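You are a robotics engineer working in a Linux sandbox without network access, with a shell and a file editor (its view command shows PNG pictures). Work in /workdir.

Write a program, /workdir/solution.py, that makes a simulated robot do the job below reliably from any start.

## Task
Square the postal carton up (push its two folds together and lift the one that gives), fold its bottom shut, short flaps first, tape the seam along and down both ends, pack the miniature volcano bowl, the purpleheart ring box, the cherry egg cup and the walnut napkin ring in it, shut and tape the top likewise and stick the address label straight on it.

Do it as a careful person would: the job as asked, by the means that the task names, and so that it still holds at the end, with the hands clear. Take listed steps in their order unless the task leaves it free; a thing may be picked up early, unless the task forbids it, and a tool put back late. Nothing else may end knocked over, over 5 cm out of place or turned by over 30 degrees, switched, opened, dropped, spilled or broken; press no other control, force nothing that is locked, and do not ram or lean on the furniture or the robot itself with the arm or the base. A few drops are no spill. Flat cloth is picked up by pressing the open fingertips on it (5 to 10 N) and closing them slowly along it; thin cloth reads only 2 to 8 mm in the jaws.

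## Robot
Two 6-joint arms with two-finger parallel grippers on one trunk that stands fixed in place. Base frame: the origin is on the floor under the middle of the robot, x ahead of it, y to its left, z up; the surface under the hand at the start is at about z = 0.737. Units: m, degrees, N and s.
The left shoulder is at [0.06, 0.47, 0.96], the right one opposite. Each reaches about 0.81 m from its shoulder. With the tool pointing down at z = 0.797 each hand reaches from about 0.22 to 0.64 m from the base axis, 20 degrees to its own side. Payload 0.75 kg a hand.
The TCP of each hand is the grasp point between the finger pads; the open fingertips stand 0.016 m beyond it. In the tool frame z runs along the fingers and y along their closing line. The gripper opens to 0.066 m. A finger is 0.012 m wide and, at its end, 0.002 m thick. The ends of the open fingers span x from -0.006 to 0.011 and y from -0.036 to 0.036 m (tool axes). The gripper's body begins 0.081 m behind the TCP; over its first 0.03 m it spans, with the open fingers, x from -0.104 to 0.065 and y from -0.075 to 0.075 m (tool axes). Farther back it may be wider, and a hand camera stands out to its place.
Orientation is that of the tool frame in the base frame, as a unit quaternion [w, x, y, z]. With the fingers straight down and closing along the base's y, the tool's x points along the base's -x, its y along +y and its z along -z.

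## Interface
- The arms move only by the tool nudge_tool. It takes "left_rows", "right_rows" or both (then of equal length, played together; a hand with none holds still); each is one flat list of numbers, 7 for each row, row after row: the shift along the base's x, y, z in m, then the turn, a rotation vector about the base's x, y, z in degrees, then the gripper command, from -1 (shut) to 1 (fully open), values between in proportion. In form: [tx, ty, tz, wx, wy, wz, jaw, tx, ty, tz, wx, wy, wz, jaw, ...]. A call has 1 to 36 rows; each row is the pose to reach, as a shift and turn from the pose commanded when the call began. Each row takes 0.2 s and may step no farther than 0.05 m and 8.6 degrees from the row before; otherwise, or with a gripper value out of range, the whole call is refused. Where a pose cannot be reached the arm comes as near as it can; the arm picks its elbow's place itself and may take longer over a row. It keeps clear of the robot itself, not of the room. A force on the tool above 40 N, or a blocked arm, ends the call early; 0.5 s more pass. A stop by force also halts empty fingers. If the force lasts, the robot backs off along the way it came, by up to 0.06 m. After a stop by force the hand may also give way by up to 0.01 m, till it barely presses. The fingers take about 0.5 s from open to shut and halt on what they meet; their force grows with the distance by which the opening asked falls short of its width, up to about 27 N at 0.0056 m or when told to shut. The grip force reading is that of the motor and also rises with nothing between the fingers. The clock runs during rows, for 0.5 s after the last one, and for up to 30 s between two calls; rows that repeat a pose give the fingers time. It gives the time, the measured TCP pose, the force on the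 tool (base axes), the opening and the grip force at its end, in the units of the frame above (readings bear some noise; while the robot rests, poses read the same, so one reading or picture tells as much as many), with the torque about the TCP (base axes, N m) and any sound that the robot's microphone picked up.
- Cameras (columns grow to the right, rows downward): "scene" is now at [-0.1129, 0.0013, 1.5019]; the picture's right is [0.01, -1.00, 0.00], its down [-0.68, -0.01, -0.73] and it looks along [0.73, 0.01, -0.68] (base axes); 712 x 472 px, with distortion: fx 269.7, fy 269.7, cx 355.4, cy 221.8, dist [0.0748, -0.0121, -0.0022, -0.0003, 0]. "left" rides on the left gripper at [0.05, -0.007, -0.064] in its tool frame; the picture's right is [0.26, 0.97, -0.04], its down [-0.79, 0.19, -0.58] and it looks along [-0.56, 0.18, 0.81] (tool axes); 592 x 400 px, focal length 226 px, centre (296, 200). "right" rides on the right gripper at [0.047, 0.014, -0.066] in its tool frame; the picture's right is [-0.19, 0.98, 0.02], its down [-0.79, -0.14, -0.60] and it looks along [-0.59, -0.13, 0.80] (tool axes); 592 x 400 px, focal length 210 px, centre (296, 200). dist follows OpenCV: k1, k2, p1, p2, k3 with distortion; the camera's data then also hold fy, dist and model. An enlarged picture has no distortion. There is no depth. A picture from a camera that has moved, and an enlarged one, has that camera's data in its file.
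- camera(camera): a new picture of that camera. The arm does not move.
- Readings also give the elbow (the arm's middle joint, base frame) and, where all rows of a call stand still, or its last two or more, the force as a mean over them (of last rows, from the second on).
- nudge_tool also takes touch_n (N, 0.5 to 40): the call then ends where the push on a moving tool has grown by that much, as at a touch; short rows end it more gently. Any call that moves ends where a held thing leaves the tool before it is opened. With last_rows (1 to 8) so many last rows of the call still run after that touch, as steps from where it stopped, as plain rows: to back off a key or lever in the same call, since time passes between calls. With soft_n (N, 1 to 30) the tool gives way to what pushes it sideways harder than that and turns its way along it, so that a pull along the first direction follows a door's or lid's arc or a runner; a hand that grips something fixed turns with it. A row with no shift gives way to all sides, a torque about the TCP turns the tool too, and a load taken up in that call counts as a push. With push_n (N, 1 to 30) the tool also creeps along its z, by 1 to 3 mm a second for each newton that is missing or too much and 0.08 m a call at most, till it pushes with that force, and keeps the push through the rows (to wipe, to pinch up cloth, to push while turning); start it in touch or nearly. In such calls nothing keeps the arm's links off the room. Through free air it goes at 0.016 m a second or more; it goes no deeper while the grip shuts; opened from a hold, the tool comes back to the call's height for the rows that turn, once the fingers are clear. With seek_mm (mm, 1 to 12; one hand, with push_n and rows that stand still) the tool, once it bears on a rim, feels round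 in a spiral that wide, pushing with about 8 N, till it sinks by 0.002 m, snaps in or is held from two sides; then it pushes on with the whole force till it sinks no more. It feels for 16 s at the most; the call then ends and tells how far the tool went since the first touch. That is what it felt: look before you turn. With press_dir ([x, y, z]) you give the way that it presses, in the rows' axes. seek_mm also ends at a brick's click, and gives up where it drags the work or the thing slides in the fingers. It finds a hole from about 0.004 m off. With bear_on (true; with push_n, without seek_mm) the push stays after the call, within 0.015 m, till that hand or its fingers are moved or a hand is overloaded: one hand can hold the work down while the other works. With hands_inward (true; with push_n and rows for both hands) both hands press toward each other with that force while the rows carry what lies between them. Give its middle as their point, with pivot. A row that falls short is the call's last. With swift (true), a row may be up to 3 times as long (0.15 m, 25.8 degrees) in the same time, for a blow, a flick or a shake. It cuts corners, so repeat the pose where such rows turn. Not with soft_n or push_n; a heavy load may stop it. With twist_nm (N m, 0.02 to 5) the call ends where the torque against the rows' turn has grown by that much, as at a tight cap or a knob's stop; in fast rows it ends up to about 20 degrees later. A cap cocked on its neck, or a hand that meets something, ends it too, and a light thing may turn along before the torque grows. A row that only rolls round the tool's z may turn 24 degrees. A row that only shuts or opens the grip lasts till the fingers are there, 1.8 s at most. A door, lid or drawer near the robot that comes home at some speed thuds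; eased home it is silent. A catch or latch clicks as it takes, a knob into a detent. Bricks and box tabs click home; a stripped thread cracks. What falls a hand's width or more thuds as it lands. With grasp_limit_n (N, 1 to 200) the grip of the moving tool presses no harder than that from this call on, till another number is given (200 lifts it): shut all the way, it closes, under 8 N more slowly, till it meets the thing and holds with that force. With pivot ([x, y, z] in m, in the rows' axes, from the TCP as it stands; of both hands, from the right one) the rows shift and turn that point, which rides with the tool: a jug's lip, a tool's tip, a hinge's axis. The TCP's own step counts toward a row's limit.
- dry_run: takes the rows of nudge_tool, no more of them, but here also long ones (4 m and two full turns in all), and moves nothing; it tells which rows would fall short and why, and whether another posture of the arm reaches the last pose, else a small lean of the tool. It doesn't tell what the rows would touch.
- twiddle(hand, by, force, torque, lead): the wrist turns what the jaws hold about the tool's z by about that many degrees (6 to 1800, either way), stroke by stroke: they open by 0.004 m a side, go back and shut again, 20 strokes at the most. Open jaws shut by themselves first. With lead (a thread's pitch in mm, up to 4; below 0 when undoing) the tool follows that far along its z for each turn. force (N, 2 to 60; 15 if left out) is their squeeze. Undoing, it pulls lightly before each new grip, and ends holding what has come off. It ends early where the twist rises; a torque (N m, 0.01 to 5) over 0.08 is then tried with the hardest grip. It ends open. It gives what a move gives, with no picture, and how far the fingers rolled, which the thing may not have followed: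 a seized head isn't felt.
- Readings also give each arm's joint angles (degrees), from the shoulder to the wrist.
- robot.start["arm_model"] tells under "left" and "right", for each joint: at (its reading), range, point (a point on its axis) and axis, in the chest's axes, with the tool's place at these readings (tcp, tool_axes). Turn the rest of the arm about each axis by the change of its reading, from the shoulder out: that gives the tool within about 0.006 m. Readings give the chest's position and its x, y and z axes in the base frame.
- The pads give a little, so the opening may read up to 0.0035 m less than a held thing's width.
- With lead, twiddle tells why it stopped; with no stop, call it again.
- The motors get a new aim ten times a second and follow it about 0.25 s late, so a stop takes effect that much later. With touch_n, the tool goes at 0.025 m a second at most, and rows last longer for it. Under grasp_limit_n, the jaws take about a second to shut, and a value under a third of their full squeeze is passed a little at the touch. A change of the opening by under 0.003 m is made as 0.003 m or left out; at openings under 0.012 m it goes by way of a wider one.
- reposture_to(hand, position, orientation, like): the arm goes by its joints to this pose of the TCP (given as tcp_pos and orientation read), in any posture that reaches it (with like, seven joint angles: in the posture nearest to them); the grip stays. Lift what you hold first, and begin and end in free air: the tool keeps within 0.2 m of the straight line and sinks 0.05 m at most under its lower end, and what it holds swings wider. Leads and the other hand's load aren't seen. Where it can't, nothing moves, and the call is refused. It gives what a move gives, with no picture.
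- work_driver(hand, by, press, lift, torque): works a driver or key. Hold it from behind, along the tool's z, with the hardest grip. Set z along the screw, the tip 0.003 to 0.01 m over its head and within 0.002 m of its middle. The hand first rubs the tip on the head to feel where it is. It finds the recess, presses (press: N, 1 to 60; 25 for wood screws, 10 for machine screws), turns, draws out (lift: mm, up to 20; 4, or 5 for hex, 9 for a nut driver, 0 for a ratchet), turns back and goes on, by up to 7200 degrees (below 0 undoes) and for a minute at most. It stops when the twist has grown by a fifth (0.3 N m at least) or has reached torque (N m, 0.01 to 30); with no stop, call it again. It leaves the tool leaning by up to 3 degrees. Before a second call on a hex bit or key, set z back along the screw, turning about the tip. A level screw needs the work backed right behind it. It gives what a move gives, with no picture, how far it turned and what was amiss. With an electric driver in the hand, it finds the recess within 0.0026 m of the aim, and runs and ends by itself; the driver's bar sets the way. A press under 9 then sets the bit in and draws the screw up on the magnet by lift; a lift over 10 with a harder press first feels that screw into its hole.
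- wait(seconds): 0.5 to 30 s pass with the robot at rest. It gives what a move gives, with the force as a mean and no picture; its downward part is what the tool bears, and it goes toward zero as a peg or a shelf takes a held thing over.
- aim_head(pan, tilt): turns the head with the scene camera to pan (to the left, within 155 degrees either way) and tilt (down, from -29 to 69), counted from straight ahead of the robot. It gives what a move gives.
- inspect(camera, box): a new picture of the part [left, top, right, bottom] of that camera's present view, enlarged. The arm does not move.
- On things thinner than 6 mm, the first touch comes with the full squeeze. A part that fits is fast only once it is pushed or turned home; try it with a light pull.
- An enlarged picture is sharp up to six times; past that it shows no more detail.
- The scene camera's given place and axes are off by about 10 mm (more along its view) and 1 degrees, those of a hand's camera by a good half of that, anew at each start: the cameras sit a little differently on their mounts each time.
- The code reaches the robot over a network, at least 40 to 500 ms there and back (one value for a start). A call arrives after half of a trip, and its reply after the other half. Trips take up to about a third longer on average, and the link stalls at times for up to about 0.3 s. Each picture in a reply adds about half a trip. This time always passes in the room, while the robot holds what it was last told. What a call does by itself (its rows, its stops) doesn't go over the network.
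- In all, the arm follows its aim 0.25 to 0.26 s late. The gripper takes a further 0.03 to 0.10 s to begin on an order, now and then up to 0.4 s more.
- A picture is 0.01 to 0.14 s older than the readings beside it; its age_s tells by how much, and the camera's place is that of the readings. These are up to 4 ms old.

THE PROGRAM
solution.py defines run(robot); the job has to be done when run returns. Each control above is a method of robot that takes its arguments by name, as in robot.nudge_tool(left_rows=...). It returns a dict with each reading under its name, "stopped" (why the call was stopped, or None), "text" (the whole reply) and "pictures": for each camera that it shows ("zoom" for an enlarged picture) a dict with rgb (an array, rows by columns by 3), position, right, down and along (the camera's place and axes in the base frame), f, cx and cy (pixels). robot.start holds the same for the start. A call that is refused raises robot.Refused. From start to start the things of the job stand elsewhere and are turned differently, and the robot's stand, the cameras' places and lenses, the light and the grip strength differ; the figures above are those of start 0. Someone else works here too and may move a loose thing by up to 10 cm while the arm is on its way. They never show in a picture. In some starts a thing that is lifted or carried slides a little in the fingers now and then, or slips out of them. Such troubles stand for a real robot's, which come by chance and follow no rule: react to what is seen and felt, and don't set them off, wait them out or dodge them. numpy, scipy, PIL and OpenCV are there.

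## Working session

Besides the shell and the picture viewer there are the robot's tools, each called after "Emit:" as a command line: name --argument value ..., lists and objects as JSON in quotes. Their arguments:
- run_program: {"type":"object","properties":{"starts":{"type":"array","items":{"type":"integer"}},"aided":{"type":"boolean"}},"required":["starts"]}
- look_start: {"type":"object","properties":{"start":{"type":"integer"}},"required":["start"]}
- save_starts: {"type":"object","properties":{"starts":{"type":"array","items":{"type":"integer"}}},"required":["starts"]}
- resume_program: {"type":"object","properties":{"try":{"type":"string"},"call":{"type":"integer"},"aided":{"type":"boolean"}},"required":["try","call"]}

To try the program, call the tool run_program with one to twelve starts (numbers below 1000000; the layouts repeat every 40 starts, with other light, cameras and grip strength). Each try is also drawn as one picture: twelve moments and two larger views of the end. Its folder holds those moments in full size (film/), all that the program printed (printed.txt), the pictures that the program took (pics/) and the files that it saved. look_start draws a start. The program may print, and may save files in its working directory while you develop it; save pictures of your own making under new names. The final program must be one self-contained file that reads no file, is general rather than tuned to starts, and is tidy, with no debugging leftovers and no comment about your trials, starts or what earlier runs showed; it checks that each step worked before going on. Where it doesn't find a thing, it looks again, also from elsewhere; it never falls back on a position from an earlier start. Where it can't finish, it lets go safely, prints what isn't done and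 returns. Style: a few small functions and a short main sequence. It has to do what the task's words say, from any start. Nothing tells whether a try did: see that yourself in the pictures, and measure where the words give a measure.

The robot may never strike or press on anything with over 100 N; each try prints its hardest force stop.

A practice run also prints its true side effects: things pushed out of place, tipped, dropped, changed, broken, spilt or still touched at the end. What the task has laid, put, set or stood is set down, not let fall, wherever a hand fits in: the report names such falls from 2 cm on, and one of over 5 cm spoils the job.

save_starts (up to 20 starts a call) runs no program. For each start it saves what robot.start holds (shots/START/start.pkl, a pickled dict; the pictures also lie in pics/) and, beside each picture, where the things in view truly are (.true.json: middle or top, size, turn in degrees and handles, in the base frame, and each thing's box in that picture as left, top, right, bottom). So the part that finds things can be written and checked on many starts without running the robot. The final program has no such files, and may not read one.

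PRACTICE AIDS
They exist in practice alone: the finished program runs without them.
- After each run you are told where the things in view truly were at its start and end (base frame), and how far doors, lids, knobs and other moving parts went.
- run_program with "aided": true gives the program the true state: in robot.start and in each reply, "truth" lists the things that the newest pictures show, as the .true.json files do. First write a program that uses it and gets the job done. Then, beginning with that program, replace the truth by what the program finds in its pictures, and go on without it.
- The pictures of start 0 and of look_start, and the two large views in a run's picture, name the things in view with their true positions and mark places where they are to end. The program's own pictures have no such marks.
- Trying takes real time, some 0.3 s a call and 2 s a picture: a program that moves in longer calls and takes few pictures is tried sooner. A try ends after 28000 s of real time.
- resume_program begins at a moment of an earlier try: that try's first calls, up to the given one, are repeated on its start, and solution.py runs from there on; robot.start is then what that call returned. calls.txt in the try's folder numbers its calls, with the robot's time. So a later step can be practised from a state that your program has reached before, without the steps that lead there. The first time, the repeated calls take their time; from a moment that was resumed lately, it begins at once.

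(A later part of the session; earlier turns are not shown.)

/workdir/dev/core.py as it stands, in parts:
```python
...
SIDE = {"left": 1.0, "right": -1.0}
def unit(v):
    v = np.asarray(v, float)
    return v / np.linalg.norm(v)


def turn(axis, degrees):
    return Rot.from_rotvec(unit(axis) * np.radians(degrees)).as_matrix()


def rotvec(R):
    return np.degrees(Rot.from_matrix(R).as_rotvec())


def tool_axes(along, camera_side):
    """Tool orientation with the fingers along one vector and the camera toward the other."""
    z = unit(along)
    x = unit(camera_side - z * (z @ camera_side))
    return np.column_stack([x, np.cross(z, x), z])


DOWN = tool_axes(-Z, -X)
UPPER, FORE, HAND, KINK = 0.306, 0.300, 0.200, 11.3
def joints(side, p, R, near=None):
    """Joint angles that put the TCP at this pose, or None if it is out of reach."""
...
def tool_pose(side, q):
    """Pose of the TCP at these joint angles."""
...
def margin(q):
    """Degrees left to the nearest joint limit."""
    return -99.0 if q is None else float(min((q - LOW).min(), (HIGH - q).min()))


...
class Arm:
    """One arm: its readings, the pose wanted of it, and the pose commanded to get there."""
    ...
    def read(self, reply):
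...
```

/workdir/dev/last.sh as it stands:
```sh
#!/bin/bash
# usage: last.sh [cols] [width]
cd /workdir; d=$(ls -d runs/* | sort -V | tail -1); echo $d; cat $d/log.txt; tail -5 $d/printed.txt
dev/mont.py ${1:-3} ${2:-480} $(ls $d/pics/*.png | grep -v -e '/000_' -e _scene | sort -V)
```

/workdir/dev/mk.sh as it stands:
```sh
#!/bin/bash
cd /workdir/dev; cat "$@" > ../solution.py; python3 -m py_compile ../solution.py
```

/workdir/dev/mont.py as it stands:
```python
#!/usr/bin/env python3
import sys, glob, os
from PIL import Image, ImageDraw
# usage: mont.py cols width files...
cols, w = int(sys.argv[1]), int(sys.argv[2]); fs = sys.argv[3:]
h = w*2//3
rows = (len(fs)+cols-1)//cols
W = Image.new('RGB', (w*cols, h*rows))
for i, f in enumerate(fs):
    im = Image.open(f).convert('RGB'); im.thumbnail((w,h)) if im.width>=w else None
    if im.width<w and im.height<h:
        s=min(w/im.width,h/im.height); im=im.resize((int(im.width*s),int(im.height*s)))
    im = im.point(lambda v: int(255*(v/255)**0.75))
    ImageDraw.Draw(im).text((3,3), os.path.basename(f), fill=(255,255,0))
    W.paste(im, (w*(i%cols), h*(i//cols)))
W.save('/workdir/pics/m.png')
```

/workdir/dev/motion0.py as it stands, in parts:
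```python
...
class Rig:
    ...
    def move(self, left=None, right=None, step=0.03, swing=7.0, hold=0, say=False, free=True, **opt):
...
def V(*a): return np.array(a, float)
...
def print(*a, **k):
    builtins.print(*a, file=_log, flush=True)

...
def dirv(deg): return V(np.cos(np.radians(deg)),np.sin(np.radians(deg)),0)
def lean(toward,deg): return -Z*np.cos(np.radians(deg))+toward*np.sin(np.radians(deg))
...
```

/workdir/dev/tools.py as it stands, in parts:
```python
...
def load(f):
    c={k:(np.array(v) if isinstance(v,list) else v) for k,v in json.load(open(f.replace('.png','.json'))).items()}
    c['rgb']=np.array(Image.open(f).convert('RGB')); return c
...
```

```bash
cd /workdir; dev/last.sh 3 450 | cut -c1-200
```

```text
runs/018_start18
[3] l tip 427 48 749 err 1 0 3 rot 0 1 -0 F -7 8 8 gap 0.0 q 36 51 75 45 53 -12
[3] r tip 332 -329 751 err -2 -1 -2 rot 0 0 -0 F -3 -0 3 gap 0.0 q 8 19 145 92 28 -59
[4] l tip 432 43 749 err 12 10 4 rot -0 0 1 F -8 15 12 gap 0.0 q 37 52 74 45 52 -11
[4] r tip 340 -316 751 err -0 -2 -2 rot -0 0 -0 F -4 -3 3 gap 0.0 q 11 20 143 93 26 -56
[7] l tip 439 38 749 err 22 16 6 rot -0 -1 2 F -5 15 13 gap 0.0 q 37 53 72 45 52 -10
[7] r tip 343 -318 778 err 1 -9 -6 rot -1 1 -1 F -2 -8 -4 gap 0.0 q 11 13 143 79 26 -40
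  T 9 bbf:0 btf:0 bw:178 fbf:0 ftf:0 lbf:0 ltf:0 lw:2 postal carton [0.418, -0.072, 0.754] yaw -111.0 tilt 4 rbf:-0
[10] l tip 445 33 749 err 35 27 9 rot -0 -1 3 F -6 21 18 gap 0.0 q 37 54 70 44 52 -8
[10] r tip 348 -318 787 err 3 -17 -6 rot -1 1 -2 F -4 -15 -2 gap 0.0 q 12 12 142 74 26 -33
  T 11 bbf:0 btf:0 bw:164 fbf:0 ftf:0 lbf:0 ltf:0 lw:16 postal carton [0.424, -0.077, 0.746] yaw -112.0 tilt 0 rbf:-0
[12] l tip 451 31 748 err 45 37 10 rot 0 -1 4 F -8 29 22 gap 0.0 q 37 54 69 44 52 -6
[12] r tip 351 -319 787 err 3 -24 -6 rot -1 0 -3 F -11 -23 6 gap 0.0 q 12 12 142 74 25 -33
  T 13 bbf:0 btf:0 bw:164 fbf:0 ftf:0 lbf:0 ltf:0 lw:16 postal carton [0.429, -0.079, 0.746] yaw -112.0 tilt 0 rbf:-0
  ! 14 ['stopped in row 3 (left hand): the force on the tool passed its limit at 41 N (the readings are from after the stop); the commanded pose is now the measured one']
[14] l tip 456 30 749 err 0 0 0 rot 0 0 0 F 5 -4 2 gap 0.0 q 37 55 68 43 52 -6
[14] r tip 353 -322 786 err 0 0 0 rot 0 0 0 F 1 -2 -2 gap 0.0 q 11 12 142 74 25 -32
  T 15 bbf:0 btf:0 bw:170 fbf:0 ftf:0 lbf:0 ltf:0 lw:10 postal carton [0.433, -0.08, 0.75] yaw -113.0 tilt 2 rbf:-0
```

View /workdir/pics/m.png

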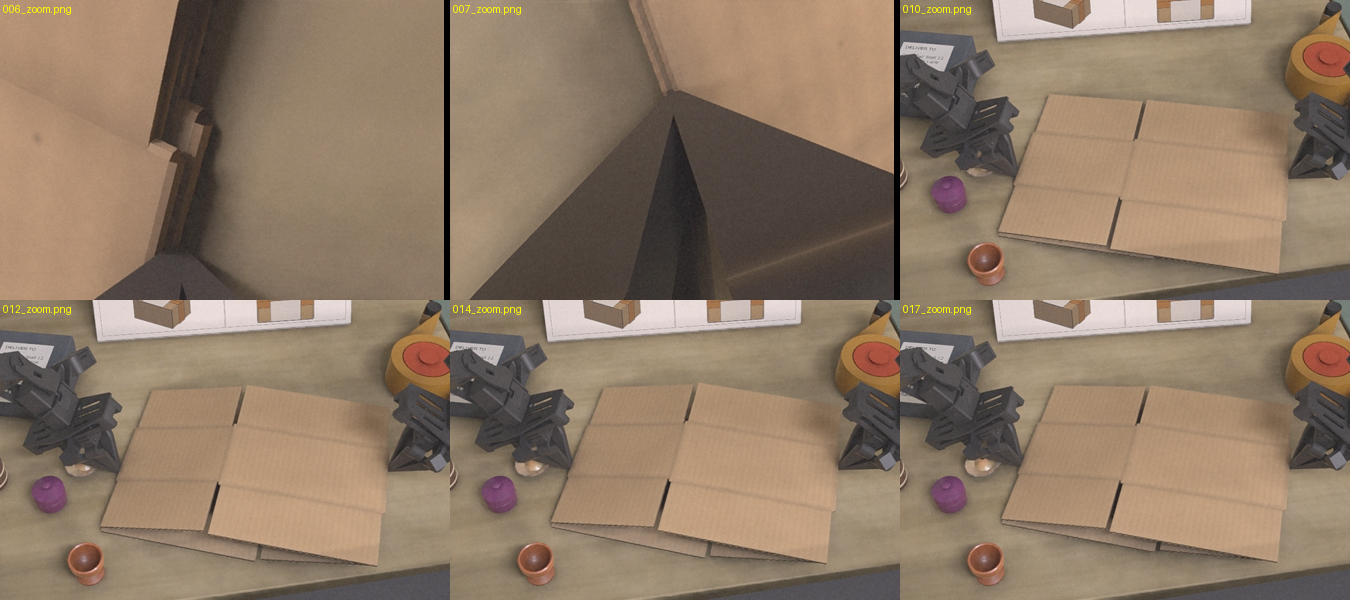

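```bash
cd /workdir/dev
cat > e3.py <<'E'
def run(robot):
    g = Rig(robot)
    pickle.dump({k:v for k,v in robot.start.items() if k!='pictures'},open('start.pkl','wb'))
    rng=np.random.default_rng(int(robot.start['left_tcp_pos'][0]*1e5))
    for i in range(14):
        W={}
        for s in SIDE:
            while True:
                p=V(rng.uniform(.33,.55),SIDE[s]*rng.uniform(.14,.42),rng.uniform(.95,1.15))
                R=tool_axes(lean(dirv(-SIDE[s]*rng.uniform(0,110)),rng.uniform(0,80)),dirv(rng.uniform(100,260))+.5*Z)
                q=joints(s,p,R,getattr(g,s).q)
                if margin(q)>15 and q[5]>25: break
            W[s]=(p,R)
        g.move(**W,free=False)
        for d in (.02,.004):
            g.move(**{s:(getattr(g,s).goal[0]+d*unit(rng.normal(size=3)),turn(rng.normal(size=3),d*150)@getattr(g,s).goal[1]) for s in SIDE},free=False,hold=2*(i%2))
E
./mk.sh core.py motion0.py e3.py
```

```text
(no output)
```

Emit:
run_program --starts '[18,1,4]' --aided true

```text
start 18: the program ran to its end; ended at 75 s after 49 calls; force stops 0; side effects: none; picture: runs/019_start18/film.png
truly, at the start (base frame, m): postal carton middle [0.412, -0.072, 0.746], turned -111.0 degrees; miniature volcano bowl middle [0.454, 0.081, 0.755], turned 130.0 degrees; postal carton inside top [0.37, -0.057, 0.822], turned -111.0 degrees; purpleheart ring box middle [0.403, 0.127, 0.764], turned -103.0 degrees; cherry egg cup middle [0.287, 0.081, 0.763], turned 120.0 degrees; walnut napkin ring middle [0.451, 0.211, 0.761], turned -16.0 degrees; address label middle [0.581, 0.16, 0.819], turned -106.0 degrees; postal carton back bottom flap middle [0.276, -0.181, 0.755], turned to 0.0 degrees (shut 90.0, open 0.0); postal carton back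 wall middle [0.359, -0.213, 0.755], turned to 178.0 degrees (shut 90.0, open 0.0); postal carton front bottom flap middle [0.329, -0.041, 0.746], turned to 0.0 degrees (shut 90.0, open 0.0); postal carton left bottom flap middle [0.343, -0.014, 0.752], turned to 0.0 degrees (shut 90.0, open 0.0); postal carton left wall middle [0.423, -0.044, 0.752], turned to 2.0 degrees (shut 90.0, open 0.0); jaw screw middle [0.369, 0.294, 0.778], turned -169.0 degrees; postal carton back top flap middle [0.442, -0.244, 0.755], turned to 0.0 degrees (shut 90.0, open 0.0); postal carton front top flap middle [0.495, -0.104, 0.746], turned to 0.0 degrees (shut 90.0, open 0.0); jaw screw middle [0.414, 0.303, 0.778], turned -169.0 degrees
truly, at the end (base frame, m): postal carton middle [0.412, -0.072, 0.746], turned -111.0 degrees; miniature volcano bowl middle [0.454, 0.081, 0.755], turned 130.0 degrees; postal carton inside top [0.37, -0.057, 0.822], turned -111.0 degrees; purpleheart ring box middle [0.403, 0.127, 0.764], turned -103.0 degrees; cherry egg cup middle [0.287, 0.081, 0.763], turned 120.0 degrees; walnut napkin ring middle [0.451, 0.211, 0.761], turned -16.0 degrees; address label middle [0.581, 0.16, 0.819], turned -106.0 degrees; red hex key middle [0.557, 0.332, 0.801], turned -79.0 degrees; jaw screw middle [0.414, 0.303, 0.778], turned -169.0 degrees; jaw screw middle [0.369, 0.294, 0.778], turned -169.0 degrees; screw rack middle [0.459, 0.312, 0.762], turned -79.0 degrees; postal carton back bottom flap middle [0.276, -0.181, 0.755], turned to 0.0 degrees (shut 90.0, open 0.0); postal carton back wall middle [0.359, -0.213, 0.755], turned to 178.0 degrees (shut 90.0, open 0.0); postal carton front bottom flap middle [0.329, -0.041, 0.746], turned to 0.0 degrees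 (shut 90.0, open 0.0); postal carton left bottom flap middle [0.343, -0.014, 0.752], turned to 0.0 degrees (shut 90.0, open 0.0); postal carton left wall middle [0.423, -0.044, 0.752], turned to 2.0 degrees (shut 90.0, open 0.0)
truly, parts that move: postal carton back bottom flap turns from 90 (shut) to 0 (open) degrees: 0 at the start, 0 to 0 on the way, 0 at the end; postal carton back wall turns from 90 (shut) to 0 (open) degrees: 178 at the start, 178 to 178 on the way, 178 at the end; postal carton front bottom flap turns from 90 (shut) to 0 (open) degrees: 0 at the start, 0 to 0 on the way, 0 at the end; postal carton left bottom flap turns from 90 (shut) to 0 (open) degrees: 0 at the start, 0 to 0 on the way, 0 at the end; postal carton left wall turns from 90 (shut) to 0 (open) degrees: 2 at the start, 2 to 2 on the way, 2 at the end; postal carton back top flap turns from 90 (shut) to 0 (open) degrees: 0 at the start, 0 to 0 on the way, 0 at the end; postal carton front top flap turns from 90 (shut) to 0 (open) degrees: 0 at the start, 0 to 0 on the way, 0 at the end; postal carton left top flap turns from 90 (shut) to 0 (open) degrees: 0 at the start, 0 to 0 on the way, 0 at the end

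start 1: the program ran to its end; ended at 66 s after 44 calls; force stops 0; side effects: none; picture: runs/019_start1/film.png
truly, at the start (base frame, m): postal carton middle [0.474, -0.067, 0.744], turned -71.0 degrees; miniature volcano bowl middle [0.301, 0.241, 0.752], turned -43.0 degrees; postal carton inside top [0.432, -0.081, 0.821], turned -71.0 degrees; purpleheart ring box middle [0.323, 0.156, 0.764], turned -64.0 degrees; cherry egg cup middle [0.391, 0.23, 0.762], turned -84.0 degrees; walnut napkin ring middle [0.425, 0.111, 0.758], turned -93.0 degrees; address label middle [0.564, 0.174, 0.818], turned -98.0 degrees; postal carton left bottom flap middle [0.384, -0.066, 0.751], turned to 0.0 degrees (shut 90.0, open 0.0); postal carton front bottom flap middle [0.39, -0.096, 0.744], turned to 0.0 degrees (shut 90.0, open 0.0); postal carton left wall middle [0.464, -0.038, 0.751], turned to 2.0 degrees (shut 90.0, open 0.0); postal carton back bottom flap middle [0.44, -0.237, 0.753], turned to 0.0 degrees (shut 90.0, open 0.0); jaw screw middle [0.352, 0.354, 0.776], turned 170.0 degrees; jaw screw middle [0.397, 0.346, 0.776], turned 170.0 degrees; postal carton back wall middle [0.523, -0.208, 0.753], turned to 178.0 degrees (shut 90.0, open 0.0); postal carton left top flap middle [0.544, -0.01, 0.751], turned to 0.0 degrees (shut 90.0, open 0.0); red hex key middle [0.541, 0.32, 0.799], turned -100.0 degrees
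truly, at the end (base frame, m): postal carton middle [0.474, -0.067, 0.744], turned -71.0 degrees; miniature volcano bowl middle [0.301, 0.241, 0.752], turned -43.0 degrees; postal carton inside top [0.432, -0.081, 0.821], turned -71.0 degrees; purpleheart ring box middle [0.323, 0.156, 0.764], turned -64.0 degrees; cherry egg cup middle [0.391, 0.23, 0.762], turned -84.0 degrees; walnut napkin ring middle [0.425, 0.111, 0.758], turned -93.0 degrees; address label middle [0.564, 0.174, 0.818], turned -98.0 degrees; postal carton left bottom flap middle [0.384, -0.066, 0.751], turned to 0.0 degrees (shut 90.0, open 0.0); postal carton left wall middle [0.464, -0.038, 0.751], turned to 2.0 degrees (shut 90.0, open 0.0); postal carton front bottom flap middle [0.39, -0.096, 0.744], turned to 0.0 degrees (shut 90.0, open 0.0); postal carton left top flap middle [0.544, -0.01, 0.751], turned to 0.0 degrees (shut 90.0, open 0.0); postal carton back bottom flap middle [0.44, -0.237, 0.753], turned to 0.0 degrees (shut 90.0, open 0.0); postal carton back wall middle [0.523, -0.208, 0.753], turned to 178.0 degrees (shut 90.0, open 0.0); label feeder middle [0.589, 0.171, 0.78], turned -98.0 degrees; postal carton back top flap middle [0.607, -0.179, 0.753], turned to 0.0 degrees (shut 90.0, open 0.0); red hex key middle [0.541, 0.32, 0.799], turned -100.0 degrees
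truly, parts that move: postal carton left bottom flap turns from 90 (shut) to 0 (open) degrees: 0 at the start, 0 to 0 on the way, 0 at the end; postal carton front bottom flap turns from 90 (shut) to 0 (open) degrees: 0 at the start, 0 to 0 on the way, 0 at the end; postal carton left wall turns from 90 (shut) to 0 (open) degrees: 2 at the start, 2 to 2 on the way, 2 at the end; postal carton back bottom flap turns from 90 (shut) to 0 (open) degrees: 0 at the start, 0 to 0 on the way, 0 at the end; postal carton back wall turns from 90 (shut) to 0 (open) degrees: 178 at the start, 178 to 178 on the way, 178 at the end; postal carton left top flap turns from 90 (shut) to 0 (open) degrees: 0 at the start, 0 to 0 on the way, 0 at the end; postal carton back top flap turns from 90 (shut) to 0 (open) degrees: 0 at the start, 0 to 0 on the way, 0 at the end; postal carton front top flap turns from 90 (shut) to 0 (open) degrees: 0 at the start, 0 to 0 on the way, 0 at the end

start 4: the program ran to its end; ended at 88 s after 46 calls; force stops 0; side effects: none; picture: runs/019_start4/film.png
truly, at the start (base frame, m): postal carton middle [0.36, -0.157, 0.742], turned -87.0 degrees; miniature volcano bowl middle [0.427, 0.125, 0.752], turned -98.0 degrees; postal carton inside top [0.316, -0.159, 0.819], turned -87.0 degrees; purpleheart ring box middle [0.455, 0.048, 0.762], turned -19.0 degrees; cherry egg cup middle [0.503, 0.149, 0.759], turned 61.0 degrees; walnut napkin ring middle [0.312, -0.008, 0.757], turned 141.0 degrees; address label middle [0.61, 0.07, 0.816], turned -100.0 degrees; jaw screw middle [0.39, 0.246, 0.775], turned -177.0 degrees; jaw screw middle [0.436, 0.248, 0.775], turned -177.0 degrees; jaw screw middle [0.482, 0.251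, 0.775], turned -177.0 degrees; screw rack middle [0.482, 0.251, 0.759], turned -87.0 degrees; jaw screw middle [0.528, 0.254, 0.775], turned -177.0 degrees; postal carton left bottom flap middle [0.274, -0.132, 0.749], turned to 0.0 degrees (shut 90.0, open 0.0); red hex key middle [0.581, 0.257, 0.798], turned -87.0 degrees; postal carton left wall middle [0.358, -0.127, 0.749], turned to 2.0 degrees (shut 90.0, open 0.0); postal carton front bottom flap middle [0.271, -0.162, 0.742], turned to 0.0 degrees (shut 90.0, open 0.0)
truly, at the end (base frame, m): postal carton middle [0.36, -0.157, 0.742], turned -87.0 degrees; miniature volcano bowl middle [0.427, 0.125, 0.752], turned -98.0 degrees; postal carton inside top [0.316, -0.159, 0.819], turned -87.0 degrees; purpleheart ring box middle [0.455, 0.048, 0.762], turned -19.0 degrees; cherry egg cup middle [0.503, 0.149, 0.759], turned 61.0 degrees; walnut napkin ring middle [0.312, -0.008, 0.757], turned 141.0 degrees; address label middle [0.61, 0.07, 0.816], turned -100.0 degrees; postal carton back top flap middle [0.457, -0.302, 0.752], turned to 0.0 degrees (shut 90.0, open 0.0); postal carton front top flap middle [0.449, -0.152, 0.742], turned to 0.0 degrees (shut 90.0, open 0.0); postal carton back wall middle [0.369, -0.307, 0.752], turned to 178.0 degrees (shut 90.0, open 0.0); postal carton left top flap middle [0.443, -0.122, 0.749], turned to 0.0 degrees (shut 90.0, open 0.0); postal carton left wall middle [0.358, -0.127, 0.749], turned to 2.0 degrees (shut 90.0, open 0.0); red hex key middle [0.581, 0.257, 0.798], turned -87.0 degrees; red tape gun middle [0.507, -0.474, 0.77], turned -1.0 degrees; postal carton back bottom flap middle [0.28, -0.312, 0.752], turned to 0.0 degrees (shut 90.0, open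 0.0); dovetail jaw middle [0.423, 0.479, 0.754], turned -16.0 degrees
truly, parts that move: postal carton left bottom flap turns from 90 (shut) to 0 (open) degrees: 0 at the start, 0 to 0 on the way, 0 at the end; postal carton left wall turns from 90 (shut) to 0 (open) degrees: 2 at the start, 2 to 2 on the way, 2 at the end; postal carton front bottom flap turns from 90 (shut) to 0 (open) degrees: 0 at the start, 0 to 0 on the way, 0 at the end; postal carton back wall turns from 90 (shut) to 0 (open) degrees: 178 at the start, 178 to 178 on the way, 178 at the end; postal carton back top flap turns from 90 (shut) to 0 (open) degrees: 0 at the start, 0 to 0 on the way, 0 at the end; postal carton front top flap turns from 90 (shut) to 0 (open) degrees: 0 at the start, 0 to 0 on the way, 0 at the end; postal carton left top flap turns from 90 (shut) to 0 (open) degrees: 0 at the start, 0 to 0 on the way, 0 at the end; postal carton back bottom flap turns from 90 (shut) to 0 (open) degrees: 0 at the start, 0 to 0 on the way, 0 at the end
```

```bash
cd /workdir/dev; cat ../runs/019_*/log.txt | cut -c1-220 | head; cat > ident.py <<'E'
import pickle,sys,glob
exec(open('/workdir/dev/core.py').read())
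np.set_printoptions(precision=3,suppress=True,linewidth=200)
I=[0,1,3,4,5,6]
def jac(s,q):
    p,R=tool_pose(s,q); J=[]
    for i in I:
        p2,R2=tool_pose(s,q+0.001*np.eye(7)[i]); J.append(np.r_[np.degrees(p2-p),rotvec(R2@R.T)]/0.001)
    return np.array(J).T
def calls(d):
    f=open(d+'/calls.pkl','rb')
    while True:
        try: yield pickle.load(f)
        except EOFError: return
def grav(s,q):
    def H(q):
        p,R=tool_pose(s,q); return np.array([.306*np.cos(np.radians(q[1]+KINK)),p[2]-.2*R[2,2],R[2,2],R[2,0]])
    return np.array([np.degrees(H(q+.001*np.eye(7)[i])-H(q))/.001 for i in I])
def data(d,s):
    st=pickle.load(open(d+'/start.pkl','rb')); a=Arm(s,st); p,R=a.sent[0],DOWN; out=[]; ql=a.q
    for n,k,r in calls(d):
        if s+'_rows' in k:
            row=np.array(k[s+'_rows'][-7:]); p=p+row[:3]; R=Rot.from_rotvec(np.radians(row[3:6])).as_matrix()@R
        if 'reach' in r['text'] or r['stopped']: break
        a.read(r); q=joints(s,a.p,a.R,a.q); qc=joints(s,p,R,q); J=jac(s,q)
        out.append((q[I],(qc-q)[I],J.T@np.r_[a.force,r[s+'_moment']],grav(s,q),(q-ql)[I],(a.q-q)[I],np.degrees(np.linalg.inv(J)[:,:3]))); ql=q
    return [np.array(x) for x in zip(*out)]
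if __name__=='__main__':
  for d in sorted(glob.glob('/workdir/runs/019_*')):
    for s in SIDE:
        q,dq,tau,G,mv,dev,Ji=data(d,s); print(d[-7:],s,len(q),'q dev',np.abs(dev).max(0))
        o=[]
        for j in range(6):
            A=np.c_[-tau[:,j],np.ones(len(q)),G[:,j,1]+.09*G[:,j,2]]; x=np.linalg.lstsq(A,dq[:,j],rcond=1e-6)[0]
            o.append(f"K{57.3/x[0]:.0f} b{x[1]:.2f} s{x[2]:.1f} r{np.std(A@x-dq[:,j]):.2f}/{np.std(dq[:,j]):.2f}")
        print('  ',' | '.join(o))
E
python3 ident.py
```

```text
  !! limit left -4.11518873355277 [  -4.  -27.    0.  129.   52.   65. -131.]
  ! 13 ['left hand out of reach, approached as far as the arm can: row 17 (row 17: joint 6 at its end (1 is at the shoulder); short by 0.003 m and 4.0 degrees)']
  ! 14 ['left hand out of reach, approached as far as the arm can: row 1 (row 1: joint 6 at its end (1 is at the shoulder); short by 0.004 m and 7.0 degrees)']
  ! 17 ['left hand out of reach, approached as far as the arm can: row 1 (row 1: joint 6 at its end (1 is at the shoulder); short by 0.005 m and 6.0 degrees)']
  ! 18 ['left hand out of reach, approached as far as the arm can: row 1 (row 1: joint 6 at its end (1 is at the shoulder); short by 0.004 m and 6.0 degrees)']
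  ! 19 ['left hand out of reach, approached as far as the arm can: row 1 (row 1: joint 6 at its end (1 is at the shoulder); short by 0.012 m and 2.0 degrees)']
  ! 21 ['left hand out of reach, approached as far as the arm can: row 1 (row 1: joint 6 at its end (1 is at the shoulder); short by 0.015 m and 3.0 degrees)']
  ! 22 ['left hand out of reach, approached as far as the arm can: row 1 (row 1: joint 6 at its end (1 is at the shoulder); short by 0.018 m and 2.0 degrees)']
  ! 24 ['left hand out of reach, approached as far as the arm can: row 1 (row 1: joint 6 at its end (1 is at the shoulder); short by 0.007 m and 2.0 degrees)']
  ! 30 ['left hand out of reach, approached as far as the arm can: row 10 (row 10: joint 6 at its end (1 is at the shoulder); short by 0.021 m and 6.0 degrees)']
_start1 left 12 q dev [0.063 0.154 0.155 0.094 0.095 0.13 ]
   K395 b0.04 s0.0 r0.29/0.30 | K67 b-2.15 s-4.0 r0.38/0.48 | K153 b0.47 s4.3 r0.31/0.46 | K119 b-0.18 s8.1 r0.26/0.31 | K2166 b0.13 s5.8 r0.24/0.27 | K14 b0.45 s0.0 r0.26/0.34
_start1 right 12 q dev [0.081 0.232 0.301 0.216 0.171 0.171]
   K-1410 b0.10 s-0.0 r0.31/0.31 | K94 b-0.05 s1.2 r0.74/0.86 | K125 b-4.26 s-10.8 r0.39/0.81 | K152 b-0.65 s12.0 r0.50/0.60 | K-170 b0.26 s-8.2 r0.27/0.44 | K20 b0.70 s-0.0 r0.57/0.60
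start18 left 1 q dev [0.026 0.067 0.159 0.18  0.012 0.184]
   K374 b-0.27 s0.0 r0.00/0.00 | K300 b-1.27 s0.4 r0.00/0.00 | K-1382 b-0.04 s0.0 r0.00/0.00 | K-851 b-0.34 s0.0 r0.00/0.00 | K-413 b-0.46 s-0.0 r0.00/0.00 | K13943 b0.09 s0.0 r0.00/0.00
start18 right 1 q dev [0.032 0.147 0.222 0.059 0.089 0.071]
   K2216 b-0.30 s-0.0 r0.00/0.00 | K-2929 b-0.96 s0.3 r0.00/0.00 | K-364 b-0.09 s0.0 r0.00/0.00 | K-496 b0.30 s0.0 r0.00/0.00 | K4213 b0.01 s-0.0 r0.00/0.00 | K40543 b-0.03 s-0.0 r0.00/0.00
_start4 left 14 q dev [0.094 0.145 0.238 0.184 0.114 0.306]
   K91 b0.06 s0.0 r0.23/0.30 | K-163 b0.52 s3.0 r0.44/0.47 | K182 b-0.74 s0.3 r0.19/0.54 | K-394 b-0.10 s7.8 r0.27/0.30 | K-1440 b0.49 s10.7 r0.21/0.22 | K11 b0.35 s-0.0 r0.26/0.43
_start4 right 14 q dev [0.103 0.181 0.161 0.299 0.115 0.367]
   K288 b-0.08 s-0.0 r0.24/0.26 | K94 b-2.24 s-4.2 r0.39/0.49 | K201 b-5.44 s-13.9 r0.16/0.45 | K89 b0.17 s-0.6 r0.19/0.25 | K-725 b0.23 s2.8 r0.23/0.24 | K46 b0.04 s-0.0 r0.29/0.30
```

```bash
cd /workdir/dev; for s in 18 4; do grep -v 'row 1 ' ../runs/019_start$s/log.txt | cut -c1-200 | head -5; done; python3 - <<'E'
from ident import *
q,dq,tau,G,mv,dev,Ji=data('/workdir/runs/019_start4','left')
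np.set_printoptions(precision=2)
for a,b,c,d in zip(q,dq,tau,mv): print(np.round(a),b,c,np.round(d,1))
r=list(calls('/workdir/runs/019_start18'))[1][2]; print(r['text'][:900])
E
```

```text
  ! 2 ['left hand out of reach, approached as far as the arm can: row 3 (row 3: joint 4 at its end (1 is at the shoulder); short by 0.008 m and 5.0 degrees)']
  ! 12 ['left hand out of reach, approached as far as the arm can: row 8 (row 8: joint 4 at its end (1 is at the shoulder); short by 0.014 m and 8.0 degrees)']
  !! limit left -3.2532269665723845 [  22.   21.    0.   56. -176.  -90.  178.]
  ! 31 ['left hand out of reach, approached as far as the arm can: row 8 (row 8: joint 5 at its end (1 is at the shoulder); short by 0.003 m and 3.0 degrees)']
  ! 34 ['right hand out of reach, approached as far as the arm can: row 10 (row 10: joint 5 at its end (1 is at the shoulder); short by 0.006 m and 5.0 degrees)']
  ! 15 ["left hand out of reach, approached as far as the arm can: row 17 (row 17: the arm can't take that pose from this posture; short by 0.005 m and 2.0 degrees)"]
[ 14.  -3. 105.  22.  62.  29.] [-0.13 -1.32 -0.29  0.31  0.1   0.03] [-0.14 -0.34 -1.77  0.31 -0.95  0.09] [-39.1 -24.9  28.4  22.2 -21.1 -23.1]
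[ 18.  -6. 107.  18.  61.  33.] [ 0.45 -1.07 -0.46 -0.51  0.22  0.96] [-0.57 -0.21 -1.87  0.01 -1.1  -0.03] [ 4.  -2.5  2.3 -3.8 -1.3  3.9]
[ 18.  -6. 107.  18.  60.  34.] [ 0.48 -0.4  -0.24  0.06 -0.3   0.76] [-0.19 -0.78 -0.62 -0.02 -0.01 -0.05] [ 0.4  0.   0.1 -0.2 -0.4  0.9]
[ 35. -19. 125. -14.  54.  55.] [ 0.5  -0.99 -0.35 -0.59  0.35  0.8 ] [-0.26 -0.27 -1.52 -0.36 -0.7  -0.07] [ 17.  -13.6  17.4 -31.7  -6.6  20.6]
[ 34. -17. 125. -17.  51.  54.] [ 0.02 -0.08 -0.44 -0.53  0.2   0.37] [ 0.26 -0.81 -0.99  0.11 -0.17  0.07] [-1.4  2.3  0.4 -3.  -2.9 -0.9]
[ 33. -17. 125. -16.  51.  54.] [-0.29 -0.17 -1.47 -0.07  0.22  0.04] [ 0.4   0.61  2.04  0.41  1.   -0.  ] [-0.3  0.5 -0.5  0.3 -0.2  0. ]
[ 42.  -9. 100.  -8.  75. 101.] [ 0.41 -0.18 -1.51 -0.06  0.51  0.72] [-0.23  0.49  1.51 -0.14  0.73 -0.11] [  8.6   7.7 -24.2   8.7  24.1  47.5]
[ 44.  -6.  92.  -4.  81. 118.] [ 0.35 -0.19 -1.37  0.18  0.34  0.77] [-0.55  0.58  2.06 -0.29  1.1  -0.09] [ 2.   2.9 -8.5  3.3  6.  16.8]
[ 42.  -2.  87.  -4.  84. 114.] [-0.02 -0.31 -1.14 -0.1   0.06 -0.13] [0.32 0.12 1.84 0.18 1.24 0.02] [-2.4  3.5 -5.   0.3  3.  -4.6]
[ 41.  -2.  86.  -4.  84. 114.] [-0.06 -0.03 -1.71 -0.15  0.65  0.31] [0.25 0.7  1.84 0.23 0.95 0.01] [-0.   0.9 -0.8  0.1  0.2 -0. ]
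[ 10.   4.  94.   9.  63. -38.] [-0.26 -0.3  -1.48  0.22  0.21 -0.38] [ 0.14  0.48  1.85 -0.03  1.17  0.07] [ -31.3    5.1    8.1   13.2  -20.9 -151.5]
[  8.   5.  93.  11.  63. -47.] [-0.24 -0.39 -1.21  0.32  0.1  -0.13] [ 0.18  0.21  1.89 -0.1   1.19  0.04] [-1.8  1.4 -1.2  1.3  0.3 -9.5]
[ 11.   6.  89.   8.  68. -45.] [ 0.34 -0.23 -1.48 -0.27  0.38  0.83] [ 0.02  0.39  1.64 -0.08  0.97 -0.05] [ 2.6  0.8 -4.3 -2.7  4.7  2.1]
[ 11.   6.  89.   8.  69. -46.] [-0.21 -1.51 -0.39  0.16  0.18  0.07] [-0.31  0.39 -1.47 -0.01 -1.3   0.07] [-0.3 -0.2 -0.1  0.4  0.9 -0.3]
clock: 5.7
left_tcp_pos: [0.4629, 0.2951, 1.0471]
left_orientation: [0.452, 0.717, 0.388, 0.362]
left_contact_force: [0.4, -1.7, 2.0]
left_moment: [0.04, -0.11, 0.0]
left_finger_gap: 0.066
left_grip_force: 0.0
left_joint angles: [23.9, -12.6, 0.0, 133.3, -174.9, 11.6, 75.0]
left_elbow: [0.0531, 0.4731, 1.2661]
left hand out of reach, approached as far as the arm can: row 3 (row 3: joint 4 at its end (1 is at the shoulder); short by 0.008 m and 5.0 degrees)
right_tcp_pos: [0.3325, -0.2345, 1.0808]
right_orientation: [0.012, 0.301, 0.888, 0.348]
right_contact_force: [3.2, 3.5, 3.0]
right_moment: [-0.04, 0.07, -0.01]
right_finger_gap: 0.066
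right_grip_force: 0.1
right_joint angles: [26.7, -19.7, 0.0, 115.5, 32.0, 56.3, 52.7]
right_elbow: [0.0201, -0.49, 1.262]
left joints allow a turn about the tool's z of: [250.0, -100.0]
right joints allow a turn about the tool's z of: [120.0, -220.0]
che
```

```bash
cd /workdir/dev; cp ../runs/019_start18/start.pkl ../runs/018_start18/; python3 - <<'E'
from ident import *
np.set_printoptions(precision=2)
for s in SIDE:
  q,dq,tau,G,mv,dev,Ji=data('/workdir/runs/018_start18',s) if 0 else (None,)*7
  st=pickle.load(open('/workdir/runs/018_start18/start.pkl','rb')); a=Arm(s,st); p,R=a.sent[0],DOWN
  for n,k,r in calls('/workdir/runs/018_start18'):
    if s+'_rows' not in k or r['stopped']: continue
    row=np.array(k[s+'_rows'][-7:]); p=p+row[:3]; R=Rot.from_rotvec(np.radians(row[3:6])).as_matrix()@R
    a.read(r); q=joints(s,a.p,a.R,a.q); qc=joints(s,p,R,q); J=jac(s,q)
    print(s,np.round(q[I]),(qc-q)[I],J.T@np.r_[a.force,r[s+'_moment']],J.T@np.r_[a.force,0,0,0],a.force,r[s+'_moment'])
print(st['arm_model']['left'])
E
```

```text
left [36. 40. 75. 40. 60. -4.] [-0.1  -0.09 -1.64  0.37  0.46  0.26] [ 0.6   0.14  1.41 -0.19  1.03  0.05] [ 0.67  0.15  1.42 -0.19  1.08  0.  ] [-4.6  3.3  0.8] [0.03, -0.03, 0.07]
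left [ 36.  51.  75.  45.  53. -13.] [ 0.07 -0.37 -0.62  0.5  -0.82 -0.37] [ 0.04 -2.33  1.24 -0.2   1.84  0.01] [ 0.03 -2.38  1.19 -0.16  1.82  0.  ] [-6.8  7.5  8. ] [0.06, 0.01, -0.01]
left [ 37.  52.  74.  45.  52. -11.] [ 1.97 -0.05 -0.78  0.36 -0.83  0.41] [-1.96 -3.74  1.74 -0.72  2.52 -0.07] [-2.09 -3.81  1.67 -0.63  2.4   0.  ] [-8.1 14.6 12.4] [0.05, 0.05, -0.13]
left [ 37.  52.  73.  45.  51. -10.] [ 2.99  0.28 -0.89  0.28 -0.25  0.67] [-3.25 -4.65  0.76 -0.66  2.   -0.06] [-3.4  -4.75  0.66 -0.6   1.83  0.  ] [-5.4 14.9 13.2] [0.03, 0.1, -0.15]
left [37. 53. 70. 44. 51. -8.] [ 4.66  0.63 -1.    0.65 -0.68  0.85] [-5.24 -6.05  1.15 -1.14  2.7  -0.07] [-5.53 -6.34  0.86 -0.99  2.32 -0.  ] [-6.5 21.4 17.5] [0.17, 0.24, -0.29]
left [37. 54. 69. 44. 51. -6.] [ 5.92  1.05 -1.33  1.23 -0.78  0.68] [-7.74 -7.71  1.57 -1.65  3.31 -0.08] [-8.01 -7.98  1.31 -1.5   2.97  0.  ] [-8.2 29.3 22.3] [0.16, 0.21, -0.27]
right [  9.  -2. 143.  54.  34. -15.] [-0.93  0.01  0.22  1.09  0.46 -1.02] [ 0.19 -0.81 -0.76  0.24  0.17  0.03] [ 0.19 -0.88 -0.83  0.24  0.13  0.  ] [0.2 0.8 2.9] [-0.01, 0.07, 0.0]
right [  8.  19. 145.  92.  28. -59.] [-0.36 -0.4  -0.74 -0.33  0.13  0.52] [ 0.35 -0.15  1.13 -0.18  0.42  0.05] [ 0.37 -0.18  1.1  -0.22  0.36  0.  ] [-3.2 -0.2  2.8] [0.07, 0.04, -0.02]
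right [ 11.  20. 144.  93.  26. -56.] [ 0.35 -0.46 -0.88 -0.22  0.34  0.86] [-0.23  0.06  1.62 -0.4  -0.05 -0.1 ] [-0.36  0.07  1.63 -0.29 -0.15  0.  ] [-3.8 -3.3  2.6] [0.06, 0.0, 0.13]
right [ 11.  13. 143.  79.  26. -40.] [ 1.24 -1.74 -1.07 -0.38  1.1   1.14] [-1.96  1.83  2.33 -0.63 -1.54 -0.06] [-1.96  1.85  2.35 -0.55 -1.37  0.  ] [-2.1 -8.1 -4.1] [-0.18, -0.06, 0.0]
right [ 12.  11. 142.  74.  26. -33.] [ 2.7  -1.72 -1.23  0.77  0.93  0.58] [-3.55  1.76  3.59 -1.02 -1.93 -0.03] [-3.56  1.74  3.56 -0.95 -1.84  0.  ] [ -4.4 -14.7  -1.9] [-0.13, 0.0, 0.01]
right [ 12.  11. 142.  75.  25. -34.] [ 3.87 -0.5  -2.05  0.04  1.1   2.07] [-4.95  0.88  5.97 -1.61 -1.99 -0.12] [-5.13  0.75  5.85 -1.42 -2.03  0.  ] [-11.2 -23.4   5.6] [-0.1, 0.11, 0.18]
{'at': [51.57, 15.16, 0.01, 78.02, 0.03, 88.07, 51.27], 'range': [[-175.0, 175.0], [-104.0, 70.0], [0.0, 0.0], [2.0, 178.0], [-175.0, 175.0], [-105.0, 126.0], [-175.0, 175.0]], 'point': [[0.06, 0.47, -0.0481], [0.06, 0.47, 0.0], [0.06, 0.47, 0.0], [0.1445, 0.3635, 0.274], [0.2686, 0.2071, 0.2629], [0.3307, 0.1288, 0.2573], [0.3292, 0.1306, 0.1526]], 'axis': [[0.0, 0.0, -1.0], [0.7834, 0.6215, 0.0], [0.0, 0.0, 0.0], [0.7834, 0.6215, 0.0], [-0.6206, 0.7822, 0.0555], [0.7834, 0.6216, -0.0006], [0.014, -0.0167, 0.9998]], 'slides': [False, False, False, False, False, False, False], 'tcp': [0.328, 0.1322, 0.0576], 'tool_axes': [[-0.9999, 0.0043, 0.0133], [0.0045, 0.9999, 0.0167], [-0.0132, 0.0167, -0.9998]]}
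```

```bash
cd /workdir/dev
cat > layouts.py <<'E'
import pickle,json,glob,os,numpy as np,cv2
def things(s):
    T={}
    for f in glob.glob(f'/workdir/shots/{s}/pics/*.true.json'):
        for t in json.load(open(f))['things']: T[t['name']]=t
    f=f'/workdir/runs/007_start{s}/data.pkl'
    if os.path.exists(f):
        for t in pickle.load(open(f,'rb'))['truth'].values(): T[t['name']]=t
    return T
if __name__=='__main__':
  W=np.full((5*190,4*370,3),255,np.uint8); names=set()
  for s in range(20):
    T=things(s); im=W[s//4*190:s//4*190+190,s%4*370:s%4*370+370]; names|=set(T)
    px=lambda p:(int((.55-p[1])*300),int((.8-p[0])*300))
    for x in np.arange(.2,.8,.1): cv2.line(im,px((x,.55)),px((x,-.65)),(225,)*3)
    for y in np.arange(-.6,.55,.1): cv2.line(im,px((.2,y)),px((.78,y)),(150,)*3 if abs(y)<.01 else (225,)*3)
    def box(c,sz,yaw,col):
        u=np.array([np.cos(np.radians(yaw)),np.sin(np.radians(yaw))]); v=np.array([-u[1],u[0]])
        cv2.polylines(im,[np.array([px(np.array(c[:2])+a*u*sz[0]/2+b*v*sz[1]/2) for a,b in((1,1),(1,-1),(-1,-1),(-1,1))])],True,col)
    for n,t in T.items():
        if n=='postal carton':
            y=np.radians(t['yaw']); box(np.array(t['centre'][:2])+.075*np.array([np.cos(y),np.sin(y)]),(.36,.251),t['yaw'],(160,100,0))
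        elif 'postal' in n or 'size' not in t: continue
        elif any(k in n for k in('bowl','ring','cup')): cv2.circle(im,px(t['centre']),7,(0,160,0),-1)
        else: box(t['centre'],t['size'],t.get('yaw',0),(255,0,0) if 'gun' in n else (0,0,255) if 'label' in n else (0,0,0))
    cv2.putText(im,str(s),(3,14),0,.5,(0,0,0))
  cv2.imwrite('/workdir/pics/m.png',W[...,::-1]); print([n for n in names if 'postal' not in n])
E
python3 layouts.py
```

```text
['address label', 'miniature volcano bowl', 'jaw screw', 'chuck jaws leaflet', 'cherry egg cup', 'label feeder', 'duster', 'purpleheart ring box', 'red tape gun', 'red hex key', 'dovetail jaw', 'carton leaflet', 'screw rack', 'walnut napkin ring']
```

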